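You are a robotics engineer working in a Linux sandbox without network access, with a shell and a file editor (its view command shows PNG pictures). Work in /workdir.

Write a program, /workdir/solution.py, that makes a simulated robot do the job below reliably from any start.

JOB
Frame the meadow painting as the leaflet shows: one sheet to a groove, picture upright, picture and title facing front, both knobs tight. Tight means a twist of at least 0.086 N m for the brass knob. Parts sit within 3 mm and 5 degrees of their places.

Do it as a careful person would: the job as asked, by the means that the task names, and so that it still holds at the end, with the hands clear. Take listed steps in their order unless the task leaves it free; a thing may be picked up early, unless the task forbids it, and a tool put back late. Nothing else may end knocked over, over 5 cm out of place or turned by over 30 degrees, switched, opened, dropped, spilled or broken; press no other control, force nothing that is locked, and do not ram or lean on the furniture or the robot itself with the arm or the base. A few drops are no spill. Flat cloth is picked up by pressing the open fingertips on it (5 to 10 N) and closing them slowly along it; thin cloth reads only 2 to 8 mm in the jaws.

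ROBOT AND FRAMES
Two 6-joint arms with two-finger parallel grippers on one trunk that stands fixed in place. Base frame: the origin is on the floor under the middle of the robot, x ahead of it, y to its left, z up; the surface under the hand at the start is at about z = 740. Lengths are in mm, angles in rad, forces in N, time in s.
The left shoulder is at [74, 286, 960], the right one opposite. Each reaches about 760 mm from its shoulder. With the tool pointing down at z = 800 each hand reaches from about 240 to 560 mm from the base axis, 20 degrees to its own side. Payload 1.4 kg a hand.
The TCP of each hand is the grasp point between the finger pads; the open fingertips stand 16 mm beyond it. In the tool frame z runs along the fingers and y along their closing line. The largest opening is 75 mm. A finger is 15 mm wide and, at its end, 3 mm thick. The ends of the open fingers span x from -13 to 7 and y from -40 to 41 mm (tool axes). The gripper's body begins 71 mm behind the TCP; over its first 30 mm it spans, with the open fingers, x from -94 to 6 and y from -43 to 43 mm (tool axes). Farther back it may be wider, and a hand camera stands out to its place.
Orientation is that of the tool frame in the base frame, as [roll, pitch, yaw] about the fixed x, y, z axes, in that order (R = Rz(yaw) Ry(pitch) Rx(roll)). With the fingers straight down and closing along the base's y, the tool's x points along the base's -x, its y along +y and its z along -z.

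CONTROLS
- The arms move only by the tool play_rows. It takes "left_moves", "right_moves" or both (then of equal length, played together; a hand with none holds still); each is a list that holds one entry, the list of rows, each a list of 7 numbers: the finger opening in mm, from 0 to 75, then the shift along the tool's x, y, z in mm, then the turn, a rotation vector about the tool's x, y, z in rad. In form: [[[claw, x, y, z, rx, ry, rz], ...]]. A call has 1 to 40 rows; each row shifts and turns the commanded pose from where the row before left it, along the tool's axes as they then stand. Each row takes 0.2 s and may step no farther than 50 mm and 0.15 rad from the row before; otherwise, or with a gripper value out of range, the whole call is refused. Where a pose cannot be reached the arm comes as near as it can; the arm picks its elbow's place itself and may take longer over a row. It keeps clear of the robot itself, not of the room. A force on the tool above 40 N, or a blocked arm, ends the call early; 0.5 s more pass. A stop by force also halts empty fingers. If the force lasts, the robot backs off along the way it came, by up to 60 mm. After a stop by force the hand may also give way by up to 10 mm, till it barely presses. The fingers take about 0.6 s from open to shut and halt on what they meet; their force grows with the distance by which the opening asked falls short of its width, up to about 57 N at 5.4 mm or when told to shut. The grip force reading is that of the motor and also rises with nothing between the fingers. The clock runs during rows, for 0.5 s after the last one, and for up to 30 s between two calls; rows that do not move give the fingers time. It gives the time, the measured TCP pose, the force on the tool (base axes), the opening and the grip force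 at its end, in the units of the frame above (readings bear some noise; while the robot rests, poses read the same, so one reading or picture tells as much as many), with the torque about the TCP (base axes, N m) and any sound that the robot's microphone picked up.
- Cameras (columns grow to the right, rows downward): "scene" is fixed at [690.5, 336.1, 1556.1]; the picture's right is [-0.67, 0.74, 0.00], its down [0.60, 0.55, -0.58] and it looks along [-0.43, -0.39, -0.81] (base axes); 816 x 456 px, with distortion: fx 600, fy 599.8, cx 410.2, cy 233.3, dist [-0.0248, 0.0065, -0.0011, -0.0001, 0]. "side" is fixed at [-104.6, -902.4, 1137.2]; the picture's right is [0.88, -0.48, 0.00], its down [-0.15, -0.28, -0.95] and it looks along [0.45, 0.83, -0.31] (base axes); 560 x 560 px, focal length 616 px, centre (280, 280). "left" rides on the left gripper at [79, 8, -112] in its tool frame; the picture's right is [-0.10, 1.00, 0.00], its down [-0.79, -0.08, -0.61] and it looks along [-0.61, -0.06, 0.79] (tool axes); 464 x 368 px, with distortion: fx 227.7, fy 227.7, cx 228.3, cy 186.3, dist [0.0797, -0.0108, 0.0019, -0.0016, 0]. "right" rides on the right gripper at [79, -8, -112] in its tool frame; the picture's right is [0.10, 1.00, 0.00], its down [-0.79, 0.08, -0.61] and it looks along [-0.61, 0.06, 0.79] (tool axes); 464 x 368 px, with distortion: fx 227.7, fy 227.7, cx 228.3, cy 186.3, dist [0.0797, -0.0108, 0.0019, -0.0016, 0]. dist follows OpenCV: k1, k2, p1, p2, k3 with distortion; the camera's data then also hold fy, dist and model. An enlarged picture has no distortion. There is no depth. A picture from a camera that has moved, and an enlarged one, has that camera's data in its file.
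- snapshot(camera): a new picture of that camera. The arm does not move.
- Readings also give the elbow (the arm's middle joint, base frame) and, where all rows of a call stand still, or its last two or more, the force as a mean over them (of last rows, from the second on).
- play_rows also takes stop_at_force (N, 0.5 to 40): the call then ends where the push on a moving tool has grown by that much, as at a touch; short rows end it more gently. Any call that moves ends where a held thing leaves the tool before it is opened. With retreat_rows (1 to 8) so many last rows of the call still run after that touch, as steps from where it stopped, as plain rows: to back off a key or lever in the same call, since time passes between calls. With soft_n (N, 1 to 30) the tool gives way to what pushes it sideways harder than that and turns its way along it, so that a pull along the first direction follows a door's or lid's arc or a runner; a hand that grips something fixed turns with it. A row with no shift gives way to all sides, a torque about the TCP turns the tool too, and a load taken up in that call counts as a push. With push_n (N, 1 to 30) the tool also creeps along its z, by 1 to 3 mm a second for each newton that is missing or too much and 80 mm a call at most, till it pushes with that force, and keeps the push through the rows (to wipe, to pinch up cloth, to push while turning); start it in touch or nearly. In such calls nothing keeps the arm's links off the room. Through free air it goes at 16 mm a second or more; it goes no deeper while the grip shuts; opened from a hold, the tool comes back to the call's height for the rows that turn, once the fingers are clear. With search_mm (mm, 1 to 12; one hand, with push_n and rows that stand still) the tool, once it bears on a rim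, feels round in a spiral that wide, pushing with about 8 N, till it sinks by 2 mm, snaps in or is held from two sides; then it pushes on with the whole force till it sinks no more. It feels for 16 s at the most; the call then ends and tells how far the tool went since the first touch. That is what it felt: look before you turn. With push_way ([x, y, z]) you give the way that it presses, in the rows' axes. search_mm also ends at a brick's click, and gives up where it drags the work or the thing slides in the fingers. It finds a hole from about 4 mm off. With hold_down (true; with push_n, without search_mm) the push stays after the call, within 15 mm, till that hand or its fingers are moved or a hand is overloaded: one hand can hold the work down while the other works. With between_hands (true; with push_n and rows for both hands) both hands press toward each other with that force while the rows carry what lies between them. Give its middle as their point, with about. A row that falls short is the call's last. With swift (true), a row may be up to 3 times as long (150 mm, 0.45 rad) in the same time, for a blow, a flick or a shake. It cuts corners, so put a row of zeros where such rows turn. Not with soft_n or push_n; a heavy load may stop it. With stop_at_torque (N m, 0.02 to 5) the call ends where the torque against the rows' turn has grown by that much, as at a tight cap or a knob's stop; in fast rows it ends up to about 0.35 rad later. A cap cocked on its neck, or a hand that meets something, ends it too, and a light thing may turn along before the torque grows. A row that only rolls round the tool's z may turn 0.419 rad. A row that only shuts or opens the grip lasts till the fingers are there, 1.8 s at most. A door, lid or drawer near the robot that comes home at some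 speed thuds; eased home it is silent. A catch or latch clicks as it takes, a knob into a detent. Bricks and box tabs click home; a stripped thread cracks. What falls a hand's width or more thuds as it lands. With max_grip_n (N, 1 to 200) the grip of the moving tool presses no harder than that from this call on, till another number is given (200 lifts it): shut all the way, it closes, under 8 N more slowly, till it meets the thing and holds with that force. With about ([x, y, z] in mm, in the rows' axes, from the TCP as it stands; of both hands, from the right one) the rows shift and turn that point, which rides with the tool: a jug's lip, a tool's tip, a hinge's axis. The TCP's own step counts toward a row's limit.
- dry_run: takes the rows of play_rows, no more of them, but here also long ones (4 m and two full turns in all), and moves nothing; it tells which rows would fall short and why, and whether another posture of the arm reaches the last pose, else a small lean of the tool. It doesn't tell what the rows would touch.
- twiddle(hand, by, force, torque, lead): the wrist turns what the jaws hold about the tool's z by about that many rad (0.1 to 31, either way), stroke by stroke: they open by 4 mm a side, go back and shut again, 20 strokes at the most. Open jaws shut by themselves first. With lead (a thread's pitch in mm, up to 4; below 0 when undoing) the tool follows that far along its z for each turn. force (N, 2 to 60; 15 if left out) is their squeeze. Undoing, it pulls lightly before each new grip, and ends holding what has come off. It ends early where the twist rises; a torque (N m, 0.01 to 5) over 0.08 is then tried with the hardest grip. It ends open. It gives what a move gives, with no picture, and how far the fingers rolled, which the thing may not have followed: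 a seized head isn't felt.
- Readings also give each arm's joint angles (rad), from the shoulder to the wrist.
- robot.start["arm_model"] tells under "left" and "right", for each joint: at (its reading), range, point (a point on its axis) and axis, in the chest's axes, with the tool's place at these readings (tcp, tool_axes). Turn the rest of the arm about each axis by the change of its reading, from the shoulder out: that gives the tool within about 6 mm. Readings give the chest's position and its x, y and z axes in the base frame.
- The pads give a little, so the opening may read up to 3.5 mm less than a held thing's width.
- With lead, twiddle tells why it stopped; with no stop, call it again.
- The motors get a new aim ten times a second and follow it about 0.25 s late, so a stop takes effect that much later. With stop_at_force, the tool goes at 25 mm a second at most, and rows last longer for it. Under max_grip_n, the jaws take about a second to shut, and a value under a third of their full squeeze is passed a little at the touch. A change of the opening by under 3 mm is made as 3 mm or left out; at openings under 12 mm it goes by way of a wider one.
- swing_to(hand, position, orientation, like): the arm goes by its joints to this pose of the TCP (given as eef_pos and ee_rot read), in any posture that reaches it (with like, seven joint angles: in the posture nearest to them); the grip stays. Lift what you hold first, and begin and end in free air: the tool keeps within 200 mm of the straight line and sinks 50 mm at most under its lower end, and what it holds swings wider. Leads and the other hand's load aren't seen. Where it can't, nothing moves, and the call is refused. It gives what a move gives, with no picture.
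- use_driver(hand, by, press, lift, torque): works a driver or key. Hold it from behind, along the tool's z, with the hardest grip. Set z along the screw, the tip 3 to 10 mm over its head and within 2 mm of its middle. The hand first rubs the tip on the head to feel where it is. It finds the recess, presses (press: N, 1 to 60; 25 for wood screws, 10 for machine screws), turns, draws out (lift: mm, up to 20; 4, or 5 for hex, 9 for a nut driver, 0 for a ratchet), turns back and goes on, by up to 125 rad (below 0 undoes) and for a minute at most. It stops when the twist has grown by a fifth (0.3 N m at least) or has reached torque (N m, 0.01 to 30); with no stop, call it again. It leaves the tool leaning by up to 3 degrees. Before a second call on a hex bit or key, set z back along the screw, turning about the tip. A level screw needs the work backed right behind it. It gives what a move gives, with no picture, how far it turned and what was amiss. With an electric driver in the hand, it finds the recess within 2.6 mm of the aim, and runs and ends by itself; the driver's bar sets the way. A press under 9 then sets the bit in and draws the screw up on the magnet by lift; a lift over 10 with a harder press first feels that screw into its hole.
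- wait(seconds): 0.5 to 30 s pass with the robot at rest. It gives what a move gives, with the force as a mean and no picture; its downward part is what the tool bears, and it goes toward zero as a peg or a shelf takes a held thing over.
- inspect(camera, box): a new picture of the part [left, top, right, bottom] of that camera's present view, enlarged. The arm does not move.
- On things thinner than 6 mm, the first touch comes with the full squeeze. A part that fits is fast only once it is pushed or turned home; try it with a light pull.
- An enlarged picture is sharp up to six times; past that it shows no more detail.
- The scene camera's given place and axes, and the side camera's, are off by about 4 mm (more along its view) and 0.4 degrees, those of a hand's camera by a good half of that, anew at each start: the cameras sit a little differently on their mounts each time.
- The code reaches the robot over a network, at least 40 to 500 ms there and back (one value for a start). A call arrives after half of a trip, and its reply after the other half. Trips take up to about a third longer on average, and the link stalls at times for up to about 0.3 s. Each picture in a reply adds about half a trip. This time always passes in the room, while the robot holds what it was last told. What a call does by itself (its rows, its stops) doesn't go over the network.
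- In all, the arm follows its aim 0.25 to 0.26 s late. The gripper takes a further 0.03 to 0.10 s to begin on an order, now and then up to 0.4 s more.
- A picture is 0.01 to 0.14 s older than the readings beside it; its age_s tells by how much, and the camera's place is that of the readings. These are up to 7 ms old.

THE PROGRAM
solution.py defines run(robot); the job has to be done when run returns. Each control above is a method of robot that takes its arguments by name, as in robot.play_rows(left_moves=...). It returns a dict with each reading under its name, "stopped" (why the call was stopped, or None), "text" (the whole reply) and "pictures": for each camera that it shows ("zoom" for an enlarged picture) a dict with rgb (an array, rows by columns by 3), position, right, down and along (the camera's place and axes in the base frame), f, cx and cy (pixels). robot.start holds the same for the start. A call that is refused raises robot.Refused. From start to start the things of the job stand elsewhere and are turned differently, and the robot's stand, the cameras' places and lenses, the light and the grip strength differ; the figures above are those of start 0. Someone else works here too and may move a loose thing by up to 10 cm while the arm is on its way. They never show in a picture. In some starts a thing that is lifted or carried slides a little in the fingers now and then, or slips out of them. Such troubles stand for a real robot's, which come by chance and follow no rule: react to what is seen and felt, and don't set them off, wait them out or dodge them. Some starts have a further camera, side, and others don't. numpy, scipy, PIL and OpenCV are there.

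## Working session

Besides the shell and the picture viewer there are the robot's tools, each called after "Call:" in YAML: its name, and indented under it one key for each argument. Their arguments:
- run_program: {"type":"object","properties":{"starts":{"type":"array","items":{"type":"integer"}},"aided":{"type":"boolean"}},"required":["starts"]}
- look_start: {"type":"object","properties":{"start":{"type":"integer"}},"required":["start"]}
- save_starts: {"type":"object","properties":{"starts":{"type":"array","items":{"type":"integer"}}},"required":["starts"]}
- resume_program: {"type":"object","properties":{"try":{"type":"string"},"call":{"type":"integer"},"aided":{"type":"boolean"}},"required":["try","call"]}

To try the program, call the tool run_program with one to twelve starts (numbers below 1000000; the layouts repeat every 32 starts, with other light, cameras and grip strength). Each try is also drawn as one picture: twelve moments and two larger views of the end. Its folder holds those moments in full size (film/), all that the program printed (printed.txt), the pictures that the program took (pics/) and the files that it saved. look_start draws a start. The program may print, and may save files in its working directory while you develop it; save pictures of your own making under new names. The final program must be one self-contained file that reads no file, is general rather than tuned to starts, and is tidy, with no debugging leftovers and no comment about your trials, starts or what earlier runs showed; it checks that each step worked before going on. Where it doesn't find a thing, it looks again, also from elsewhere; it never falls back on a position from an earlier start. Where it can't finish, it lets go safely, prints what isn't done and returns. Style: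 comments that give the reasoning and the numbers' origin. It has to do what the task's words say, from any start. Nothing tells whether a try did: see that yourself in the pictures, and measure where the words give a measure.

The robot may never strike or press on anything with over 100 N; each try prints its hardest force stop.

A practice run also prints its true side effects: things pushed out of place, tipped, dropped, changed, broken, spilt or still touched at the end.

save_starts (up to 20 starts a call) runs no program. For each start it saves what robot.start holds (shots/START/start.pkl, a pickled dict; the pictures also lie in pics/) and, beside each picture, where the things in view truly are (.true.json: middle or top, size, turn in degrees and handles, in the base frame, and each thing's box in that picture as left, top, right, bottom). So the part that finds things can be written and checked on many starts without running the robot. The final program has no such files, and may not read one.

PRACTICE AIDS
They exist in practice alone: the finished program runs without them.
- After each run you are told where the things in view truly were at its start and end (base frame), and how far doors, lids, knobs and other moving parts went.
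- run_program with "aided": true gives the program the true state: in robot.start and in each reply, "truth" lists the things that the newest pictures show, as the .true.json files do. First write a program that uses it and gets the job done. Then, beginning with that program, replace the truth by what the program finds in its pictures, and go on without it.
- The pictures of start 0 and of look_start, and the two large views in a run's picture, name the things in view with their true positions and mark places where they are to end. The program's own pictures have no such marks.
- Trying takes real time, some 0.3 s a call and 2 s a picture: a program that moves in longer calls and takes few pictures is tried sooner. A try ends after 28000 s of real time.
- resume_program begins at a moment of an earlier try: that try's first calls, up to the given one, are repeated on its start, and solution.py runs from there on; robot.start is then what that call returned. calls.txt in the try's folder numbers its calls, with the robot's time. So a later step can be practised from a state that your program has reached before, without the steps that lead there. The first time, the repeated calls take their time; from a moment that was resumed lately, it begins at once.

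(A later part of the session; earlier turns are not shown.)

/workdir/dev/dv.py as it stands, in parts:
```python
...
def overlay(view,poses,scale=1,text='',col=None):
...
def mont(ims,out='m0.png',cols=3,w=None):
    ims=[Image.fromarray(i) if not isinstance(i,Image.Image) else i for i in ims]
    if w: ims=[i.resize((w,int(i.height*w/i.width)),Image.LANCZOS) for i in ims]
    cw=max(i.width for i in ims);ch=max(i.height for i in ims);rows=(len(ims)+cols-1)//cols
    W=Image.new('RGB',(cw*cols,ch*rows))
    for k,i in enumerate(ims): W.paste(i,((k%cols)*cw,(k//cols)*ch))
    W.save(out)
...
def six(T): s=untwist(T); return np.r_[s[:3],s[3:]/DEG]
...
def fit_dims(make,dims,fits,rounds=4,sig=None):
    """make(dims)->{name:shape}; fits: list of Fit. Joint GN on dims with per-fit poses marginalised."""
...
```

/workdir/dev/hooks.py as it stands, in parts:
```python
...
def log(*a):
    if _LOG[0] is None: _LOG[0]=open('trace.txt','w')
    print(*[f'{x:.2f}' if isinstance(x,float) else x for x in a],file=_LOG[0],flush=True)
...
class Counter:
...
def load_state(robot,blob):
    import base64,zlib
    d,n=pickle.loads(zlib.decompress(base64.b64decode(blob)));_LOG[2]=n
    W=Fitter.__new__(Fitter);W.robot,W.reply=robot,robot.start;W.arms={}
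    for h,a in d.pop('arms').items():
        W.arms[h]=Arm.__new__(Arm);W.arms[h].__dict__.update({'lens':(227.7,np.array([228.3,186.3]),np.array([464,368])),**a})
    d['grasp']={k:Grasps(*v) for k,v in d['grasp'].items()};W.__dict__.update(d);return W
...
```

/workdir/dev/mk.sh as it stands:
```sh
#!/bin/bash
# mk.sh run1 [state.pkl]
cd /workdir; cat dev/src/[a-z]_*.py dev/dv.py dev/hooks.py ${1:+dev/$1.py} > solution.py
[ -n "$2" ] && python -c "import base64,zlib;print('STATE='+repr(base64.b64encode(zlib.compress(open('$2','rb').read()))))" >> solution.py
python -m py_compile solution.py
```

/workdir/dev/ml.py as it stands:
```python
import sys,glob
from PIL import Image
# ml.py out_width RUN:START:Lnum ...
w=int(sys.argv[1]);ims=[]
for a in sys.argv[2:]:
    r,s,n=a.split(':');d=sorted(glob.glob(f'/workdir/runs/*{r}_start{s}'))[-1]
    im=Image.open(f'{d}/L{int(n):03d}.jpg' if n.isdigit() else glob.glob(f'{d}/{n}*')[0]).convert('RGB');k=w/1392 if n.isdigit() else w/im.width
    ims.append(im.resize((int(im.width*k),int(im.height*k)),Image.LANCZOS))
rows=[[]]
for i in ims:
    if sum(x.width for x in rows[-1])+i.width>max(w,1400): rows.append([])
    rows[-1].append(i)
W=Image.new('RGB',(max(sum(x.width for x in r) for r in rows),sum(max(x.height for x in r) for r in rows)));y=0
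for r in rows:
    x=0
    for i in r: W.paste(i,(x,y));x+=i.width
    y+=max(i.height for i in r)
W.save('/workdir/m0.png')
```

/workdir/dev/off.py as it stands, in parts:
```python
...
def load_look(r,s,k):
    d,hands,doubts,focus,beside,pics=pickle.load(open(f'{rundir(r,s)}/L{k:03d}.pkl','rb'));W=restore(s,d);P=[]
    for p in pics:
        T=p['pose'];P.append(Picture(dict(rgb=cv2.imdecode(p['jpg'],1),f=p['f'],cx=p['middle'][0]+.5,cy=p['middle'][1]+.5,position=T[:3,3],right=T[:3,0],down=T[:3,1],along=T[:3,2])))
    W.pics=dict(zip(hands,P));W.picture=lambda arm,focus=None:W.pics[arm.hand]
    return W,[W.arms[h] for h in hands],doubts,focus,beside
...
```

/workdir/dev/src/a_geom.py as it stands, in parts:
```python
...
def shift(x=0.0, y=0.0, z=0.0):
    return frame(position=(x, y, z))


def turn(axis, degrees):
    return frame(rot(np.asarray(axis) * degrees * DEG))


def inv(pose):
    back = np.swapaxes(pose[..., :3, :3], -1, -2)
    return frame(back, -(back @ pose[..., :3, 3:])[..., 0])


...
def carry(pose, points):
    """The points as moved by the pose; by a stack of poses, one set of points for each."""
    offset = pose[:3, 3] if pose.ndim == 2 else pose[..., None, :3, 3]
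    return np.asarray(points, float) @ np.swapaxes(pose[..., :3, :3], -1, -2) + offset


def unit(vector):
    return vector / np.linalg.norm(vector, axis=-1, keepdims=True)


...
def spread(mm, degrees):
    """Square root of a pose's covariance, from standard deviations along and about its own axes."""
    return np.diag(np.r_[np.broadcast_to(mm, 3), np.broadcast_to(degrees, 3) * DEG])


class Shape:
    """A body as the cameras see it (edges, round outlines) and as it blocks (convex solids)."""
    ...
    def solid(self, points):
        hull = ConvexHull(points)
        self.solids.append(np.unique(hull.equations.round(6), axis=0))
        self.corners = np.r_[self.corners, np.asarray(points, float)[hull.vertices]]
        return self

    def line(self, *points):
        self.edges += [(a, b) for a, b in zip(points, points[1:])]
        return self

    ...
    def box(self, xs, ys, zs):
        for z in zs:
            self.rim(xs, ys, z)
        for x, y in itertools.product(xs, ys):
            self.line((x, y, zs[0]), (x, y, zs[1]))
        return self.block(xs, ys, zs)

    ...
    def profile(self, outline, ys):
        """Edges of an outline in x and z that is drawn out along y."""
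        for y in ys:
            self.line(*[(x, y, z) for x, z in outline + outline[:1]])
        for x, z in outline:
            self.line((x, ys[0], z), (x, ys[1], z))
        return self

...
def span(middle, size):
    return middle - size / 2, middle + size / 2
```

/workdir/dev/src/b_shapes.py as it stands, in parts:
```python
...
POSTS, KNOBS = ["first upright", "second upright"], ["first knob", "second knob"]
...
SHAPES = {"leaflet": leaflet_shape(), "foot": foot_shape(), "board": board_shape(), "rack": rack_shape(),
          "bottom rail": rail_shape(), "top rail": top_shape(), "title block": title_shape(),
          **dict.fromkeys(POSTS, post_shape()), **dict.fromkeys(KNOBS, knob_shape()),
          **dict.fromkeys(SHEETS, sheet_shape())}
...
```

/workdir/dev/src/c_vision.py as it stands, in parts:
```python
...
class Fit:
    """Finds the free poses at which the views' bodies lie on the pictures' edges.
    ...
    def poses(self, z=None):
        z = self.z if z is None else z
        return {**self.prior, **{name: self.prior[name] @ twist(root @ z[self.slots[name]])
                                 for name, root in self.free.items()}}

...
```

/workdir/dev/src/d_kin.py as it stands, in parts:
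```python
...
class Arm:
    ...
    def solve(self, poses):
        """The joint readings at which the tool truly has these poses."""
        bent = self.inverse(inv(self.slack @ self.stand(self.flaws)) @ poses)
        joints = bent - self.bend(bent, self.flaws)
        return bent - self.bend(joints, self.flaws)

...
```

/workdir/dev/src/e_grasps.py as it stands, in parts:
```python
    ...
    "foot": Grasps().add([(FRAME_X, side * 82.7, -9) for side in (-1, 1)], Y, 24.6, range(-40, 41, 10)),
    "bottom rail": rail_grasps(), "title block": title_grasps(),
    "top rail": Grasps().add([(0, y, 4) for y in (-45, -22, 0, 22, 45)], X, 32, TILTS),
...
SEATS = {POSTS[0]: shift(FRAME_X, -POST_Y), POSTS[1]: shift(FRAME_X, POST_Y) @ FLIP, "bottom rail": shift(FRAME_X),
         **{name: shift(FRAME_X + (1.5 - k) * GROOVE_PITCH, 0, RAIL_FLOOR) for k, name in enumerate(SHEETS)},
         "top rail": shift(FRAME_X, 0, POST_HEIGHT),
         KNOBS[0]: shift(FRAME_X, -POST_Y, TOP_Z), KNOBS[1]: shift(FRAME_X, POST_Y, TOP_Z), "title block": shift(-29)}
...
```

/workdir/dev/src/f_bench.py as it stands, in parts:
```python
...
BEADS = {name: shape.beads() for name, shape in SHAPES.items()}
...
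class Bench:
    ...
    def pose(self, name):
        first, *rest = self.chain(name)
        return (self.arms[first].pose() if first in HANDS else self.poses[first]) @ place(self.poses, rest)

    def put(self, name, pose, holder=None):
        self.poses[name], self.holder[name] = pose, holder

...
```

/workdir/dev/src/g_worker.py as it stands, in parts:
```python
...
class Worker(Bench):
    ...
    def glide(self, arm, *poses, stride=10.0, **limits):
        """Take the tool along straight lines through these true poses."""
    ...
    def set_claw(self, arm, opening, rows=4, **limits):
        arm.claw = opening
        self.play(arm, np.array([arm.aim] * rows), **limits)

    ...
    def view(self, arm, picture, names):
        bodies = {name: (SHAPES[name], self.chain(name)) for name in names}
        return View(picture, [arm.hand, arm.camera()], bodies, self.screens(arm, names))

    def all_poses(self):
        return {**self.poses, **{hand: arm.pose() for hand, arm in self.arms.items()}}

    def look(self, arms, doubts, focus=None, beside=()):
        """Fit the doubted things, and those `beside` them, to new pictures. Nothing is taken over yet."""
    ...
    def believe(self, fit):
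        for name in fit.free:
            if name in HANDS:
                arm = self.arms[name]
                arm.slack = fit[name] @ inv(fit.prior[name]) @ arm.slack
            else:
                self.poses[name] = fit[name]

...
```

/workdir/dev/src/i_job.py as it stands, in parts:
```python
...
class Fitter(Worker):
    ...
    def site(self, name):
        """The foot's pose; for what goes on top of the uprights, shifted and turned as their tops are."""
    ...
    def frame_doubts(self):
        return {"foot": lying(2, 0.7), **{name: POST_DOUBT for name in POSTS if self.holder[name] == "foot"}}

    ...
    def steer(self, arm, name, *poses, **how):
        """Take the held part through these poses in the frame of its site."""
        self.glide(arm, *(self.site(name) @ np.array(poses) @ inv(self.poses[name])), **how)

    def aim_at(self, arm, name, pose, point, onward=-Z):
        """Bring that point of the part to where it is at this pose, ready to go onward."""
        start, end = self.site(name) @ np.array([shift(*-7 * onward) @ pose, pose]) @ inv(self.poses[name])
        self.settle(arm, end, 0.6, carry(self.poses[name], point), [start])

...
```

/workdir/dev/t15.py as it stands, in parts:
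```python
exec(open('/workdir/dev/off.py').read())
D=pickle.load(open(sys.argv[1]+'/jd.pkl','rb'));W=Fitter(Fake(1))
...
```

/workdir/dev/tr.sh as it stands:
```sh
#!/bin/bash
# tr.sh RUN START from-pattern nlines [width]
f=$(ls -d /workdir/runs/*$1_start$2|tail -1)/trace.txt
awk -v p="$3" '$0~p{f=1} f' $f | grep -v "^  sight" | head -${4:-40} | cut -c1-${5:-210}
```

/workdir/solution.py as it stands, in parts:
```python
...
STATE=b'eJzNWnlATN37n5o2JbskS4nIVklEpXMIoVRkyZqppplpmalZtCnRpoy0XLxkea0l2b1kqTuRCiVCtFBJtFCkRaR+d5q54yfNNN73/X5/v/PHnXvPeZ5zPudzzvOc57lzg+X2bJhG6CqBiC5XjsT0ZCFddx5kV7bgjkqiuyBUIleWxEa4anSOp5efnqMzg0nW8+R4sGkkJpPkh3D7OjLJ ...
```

```bash
cd /workdir && dev/tr.sh 015 1 "^plan" 60 170
```

```text
plan 0.47 right [('left', (np.int64(360), np.int64(0))), ('right', (np.int64(10), np.int64(140)))]
take right first knob tool[0 -6 19 -110 110 30] c393
  L008 r board:39/0.71 k1:30/0.94 k2:29/0.91 board[-0.6 1.3 0 0 0 -0.1] k1[0.1 0 0 0 0 0] R[0.4 -0.3 -0.8 0 0 -0.1]
  settle 1.50 [ 0.9  0.6 -0.9] trim [ 0.9  1.2 -2.9] c398
  settle 1.00 [ 0.7  0.  -0.6] trim [ 4.2  2.3 -4.3] c402
  width 16.70 of 18.00 54.10 [0.8 0.  0.3 0.  0.1 0. ]
stroke 10 140
line_up right first knob  c404
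  L009 r+l foot:33/0.97 u1:139/0.89 u2:100/0.99 k1:70/0.70 top:254/0.76 bottom:4/0.57 foot[-1.5 1.5 0 0 0 0.1] u1[0.3 0.1 -0.1 0.3 -0.1 -0.8] u2[0.9 0 0 0 -0.1 2.8] k1[-0
    at first knob [-1.4 -3.  22.6  1.6  0.2 -0.2]
  settle 0.60 [0.  0.1 0.2] trim [ 3.8  0.5 -0.1] c415
  L010 r+l foot:21/0.72 u1:151/0.93 u2:111/1.00 k1:72/0.69 top:253/0.79 bottom:0/0.00 foot[0.3 0 0 0 0 -0.1] u1[0.1 0 0 0.2 0 0.1] u2[-0.1 0 0 0 0 0.7] k1[0 0.2 -0.1 -0.1
    at first knob [-0.2  0.8  9.3  0.2  0.2  0.4]
  settle 0.60 [-0.4 -0.4 -0.1] trim [5.  0.4 0.9] c421
  L011 r+l foot:20/0.67 u1:150/0.92 u2:110/1.00 k1:69/0.65 top:253/0.77 bottom:0/0.00 foot[0 0 0 0 0 0] u1[0.1 0 0 0 0 0] u2[0 0 0 0 0 0.3] k1[0 -0.1 0 0 0 0] R[-0.2 -0.1
    at first knob [ 0.9  0.  10.4 -0.1  0.   0.3]
STATE knob call 423
  settle 0.60 [0.1 0.2 0.7] trim [ 4.3 -0.  -0. ] c429
  lag 3.14 [-0.2  0.2  3.1] [2.8, 0.4, 3.6]
  L012 r+l foot:23/0.85 u1:153/0.96 u2:115/0.99 k1:76/0.62 top:258/0.82 bottom:0/0.00 foot[0.2 0 0 0 0 0] u1[0 0 0 0 0 0.3] u2[-0.1 0 0 0 0 -0.2] k1[0.1 -0.2 0.1 0.5 0.1 
    at first knob [-0.1 -0.2  4.6  0.5  0.1  0.2]
turn 30 [-0.7, -0.7, 0.1] [0.06, 0.0, 0.09] 
  lag 3.20 [-0.3  0.8  3.2] [-0.7, -0.7, 0.1]
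turn 60 [1.8, 0.9, 2.3] [0.0, 0.05, 0.03] 
  lag 3.07 [0.5 0.  3.1] [1.8, 0.9, 2.3]
turn 90 [-2.1, -1.2, 0.3] [0.0, 0.04, 0.04] 
  lag 3.08 [ 0.5 -0.3  3.1] [-2.1, -1.2, 0.3]
turn 120 [4.3, 2.9, 3.7] [0.01, 0.08, 0.07] 
  lag 3.27 [ 1.1 -1.1  3.3] [4.3, 2.9, 3.7]
  L013 r+l foot:13/1.00 u1:105/0.87 k1:39/0.76 top:221/0.86 bottom:0/0.00 foot[1.6 -1.1 0 0 0 -0.1] u1[-0.1 0 -0.3 -0.4 -0.1 -1.1] k1[-0.7 3.0 -1.4 -2.6 -0.4 0] R[0.7 0.7
    at first knob [   1.9   -0.8    3.6   -1.8    2.7 -119.3]
let_go right first knob foot c438
  L014 r+l foot:5/1.00 u1:48/0.91 k1:59/0.69 top:149/0.85 foot[-0.9 -0.1 0 0 0 -0.1] u1[0.1 0.1 0 -0.2 0 0.1] k1[0.3 -0.2 -0.3 -0.4 -0.3 0] R[-0.3 0.2 0.3 0 0 0] L[-0.3 0
```

```bash
cd /workdir && python dev/ml.py 1300 015:1:11 015:1:14
```

```text
(no output)
```

View /workdir/m0.png

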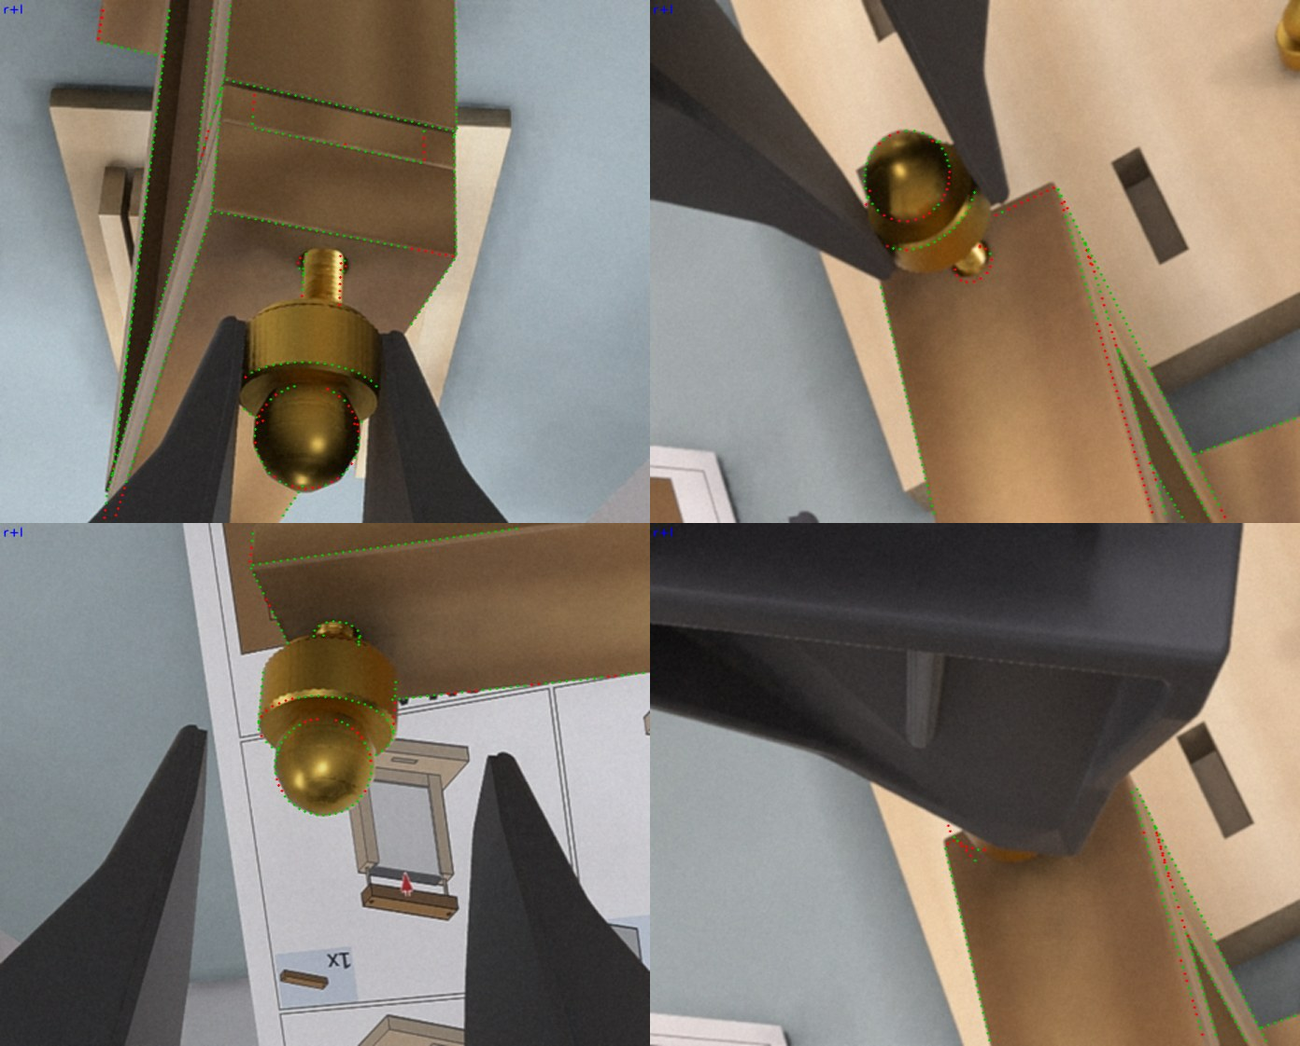

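```bash
cd /workdir && cat > dev/run2.py <<'E'
def run(robot):
    W=load_state(Counter(robot),STATE);arm=W.arms['right'];n=KNOBS[0];seat=SEATS[n];L=140;h=arm.hand
    W.aim_at(arm,n,shift(z=11)@seat,(0,0,0))
    W.steer(arm,n,shift(z=1)@seat,stride=2);hold=inv(W.poses[n]);site=W.site(n)
    def at(a): return site@shift(z=1)@seat@turn(Z,-a)@hold
    for k,g in enumerate([12]*14+[20,20,30,30,57,57]):
        W.set_claw(arm,0,max_grip_n=g);out=[];gf=W.reply[h+'_grip_force']
        for a in (35,70,105,140):
            W.glide(arm,*[at(b) for b in np.linspace(a-28,a,5)]);out.append(W.reply[h+'_ft_torque'][2])
            if 'sound' in W.reply['text'] or 'hear' in W.reply['text']: log(W.reply['text'][-200:])
        W.set_claw(arm,32);out.append(W.reply[h+'_ft_torque'][2])
        if k==0: W.put(n,shift(z=4)@seat,'foot')
        W.glide(arm,*[at(b) for b in range(130,-1,-10)])
        f=W.look([arm],{**W.frame_doubts(),n:spread((.3,.3,2),(.5,.5,0))},carry(W.pose(n),BEADS[n]*2),['top rail']);W.believe(f);site=W.site(n)
        log('K',k,g,gf,out,'z %.2f'%(inv(seat)@W.poses[n])[2,3],'foot',six(W.pose('foot'))[[0,1,5]].round(1))
E
dev/mk.sh run2 runs/015_start1/state_423.pkl; cat > dev/t16.py <<'E'
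exec(open('/workdir/dev/off.py').read())
t='title block'
def make(d):
    sec=[(-d['xf'],0),(d['xb'],0),(d['xb'],d['h']),(d['xt'],d['h']),(-d['xf'],d['lip'])];ys=span(0,68)
    s=Shape().profile(sec,ys).solid([(x,y,z) for x,z in sec for y in ys]).box((-d['tw'],d['tw']),(-d['tl'],d['tl']),(-d['td'],0))
    a,b=np.array(sec[4]),np.array(sec[3]);u=unit(b-a);nrm=np.array([-u[1],u[0]])*0.3
    p,q=a+u*d['p0']+nrm,b-u*d['p1']+nrm;w=d['pw']
    s.line((p[0],-w,p[1]),(p[0],w,p[1]),(q[0],w,q[1]),(q[0],-w,q[1]),(p[0],-w,p[1]))
    return {t:s}
dims=dict(xf=8,xb=8,h=14.3,xt=-0.9,lip=2,tw=4,tl=20,td=7.5,p0=1.3,p1=1.3,pw=31)
SHAPES.update(make(dims));fits=[]
for r,ks in(('015',range(1,8)),('014',(4,5))):
    for k in ks:
        W,arms,d,f,b=load_look(r,1,k);a=arms[0];v=W.view(a,W.pics[a.hand],[t]);fits.append(Fit(W.all_poses(),{t:spread(3,2)},[v]).solve())
import types
def lin(F): 
    F.linearise=types.MethodType(lambda s,a,b=None,_o=Fit.linearise:_o(s,s.views,a) if b is None else _o(s,a,b),F);F.refine=types.MethodType(lambda s,r,_o=Fit.refine:_o(s,s.views,r),F)
for F in fits: lin(F)
dims=fit_dims(make,dims,fits,rounds=8)
mont([overlay(F.views[0],F.poses(),1,'%.2f'%F.support[t]) for F in fits],cols=3)
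E
python dev/t16.py
```

```text
xf=7.25(0.04) xb=8.40(0.05) h=14.58(0.03) xt=0.32(0.06) lip=2.04(0.02) tw=4.86(0.06) tl=19.93(0.07) td=6.55(0.04) p0=1.49(0.02) p1=1.47(0.02) pw=31.00(0.03)
```

View /workdir/m0.png

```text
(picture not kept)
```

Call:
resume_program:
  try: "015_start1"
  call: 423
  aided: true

```text
start 1: the program crashed; ended at 1148 s after 77 calls; force stops 0; side effects: frame knob0 is still touched; picture: runs/016_start1/film.png
truly, at the start (base frame, mm): frame foot middle [458.0, -36.0, 751.0], turned -96.0 degrees; frame upright middle [498.0, -205.0, 845.0], turned -90.0 degrees; frame upright middle [498.0, -275.0, 845.0], turned -90.0 degrees; bottom rail middle [282.0, -385.0, 755.0], turned 98.0 degrees; top rail middle [378.0, -338.0, 771.0], turned -90.0 degrees; title block middle [287.0, -208.0, 752.0], turned -102.0 degrees; clear pane middle [381.0, 292.0, 823.0], turned -83.0 degrees; window mount middle [395.0, 152.0, 823.0], turned -83.0 degrees; meadow painting middle [482.0, 305.0, 823.0], turned -83.0 degrees; backing board middle [500.0, 166.0, 823.0], turned -83.0 degrees; brass knob middle [374.0, -188.0, 772.0], turned -90.0 degrees; brass knob middle [374.0, -233.0, 772.0], turned -90.0 degrees; sheet rack middle [438.0, 228.0, 755.0], turned -83.0 degrees; frame parts board middle [436.0, -293.0, 750.0], turned -90.0 degrees; frame leaflet middle [691.0, -11.0, 873.0], turned -90.0 degrees
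truly, at the end (base frame, mm): frame foot middle [458.0, -36.0, 751.0], turned -96.0 degrees; frame upright middle [469.0, -99.0, 847.0], turned -97.0 degrees; frame upright middle [482.0, 22.0, 847.0], turned 83.0 degrees; bottom rail middle [472.0, -38.0, 767.0], turned -96.0 degrees; top rail middle [478.0, -39.0, 930.0], turned 85.0 degrees; title block middle [287.0, -208.0, 752.0], turned -102.0 degrees; clear pane middle [466.0, -36.0, 850.0], turned -96.0 degrees; window mount middle [472.0, -37.0, 850.0], turned -96.0 degrees; meadow painting middle [479.0, -38.0, 850.0], turned -96.0 degrees; backing board middle [485.0, -38.0, 850.0], turned -96.0 degrees; brass knob middle [473.0, -103.0, 952.0], turned 96.0 degrees; brass knob middle [374.0, -233.0, 772.0], turned -90.0 degrees; frame leaflet middle [691.0, -11.0, 873.0], turned -90.0 degrees; frame parts board middle [436.0, -293.0, 750.0], turned -90.0 degrees; sheet rack middle [437.0, 228.0, 755.0], turned -83.0 degrees
Traceback (most recent call last):
  File "solution.py", line 1780, in run
    W.glide(arm,*[at(b) for b in np.linspace(a-28,a,5)]);out.append(W.reply[h+'_ft_torque'][2])
    ~~~~~~~^^^^^^^^^^^^^^^^^^^^^^^^^^^^^^^^^^^^^^^^^^^^^
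  File "solution.py", line 1180, in glide
    raise Trouble(f"the {arm.hand} hand cannot reach there")
<run_path>.Trouble: the right hand cannot reach there
```

```bash
cd /workdir && grep -v "^  L" runs/016_start1/trace.txt | cut -c1-200
```

```text
  settle 0.60 [-0.1 -0.1  0.8] trim [3.7 0.3 0.2] c426
K 0 12 13.10 [0.04, 0.09, 0.09, 0.06, -0.01] z 3.71 foot [464.8 -33.1  -7. ]
K 1 12 13.40 [0.07, 0.03, 0.05, 0.07, -0.01] z 3.96 foot [464.8 -33.7  -7. ]
K 2 12 13.70 [0.05, 0.09, 0.03, 0.06, 0.01] z 3.45 foot [464.8 -33.6  -7. ]
K 3 12 14.20 [0.08, 0.09, 0.06, 0.04, -0.02] z 3.21 foot [465.7 -33.   -7.5]
K 4 12 13.30 [0.04, 0.07, 0.09, 0.07, 0.04] z 3.21 foot [465.6 -33.6  -7.5]
K 5 12 13.70 [0.05, 0.07, 0.11, 0.11, 0.0] z 2.86 foot [465.3 -33.5  -7.4]
K 6 12 14.90 [0.03, 0.07, 0.05, 0.08, -0.03] z 2.55 foot [465.5 -33.5  -7.6]
K 7 12 14.00 [0.02, 0.05, 0.06, 0.05, 0.06] z 2.40 foot [466.2 -33.8  -7.4]
K 8 12 13.50 [0.07, 0.03, 0.06, 0.07, 0.05] z 2.67 foot [466.  -33.5  -6.8]
```

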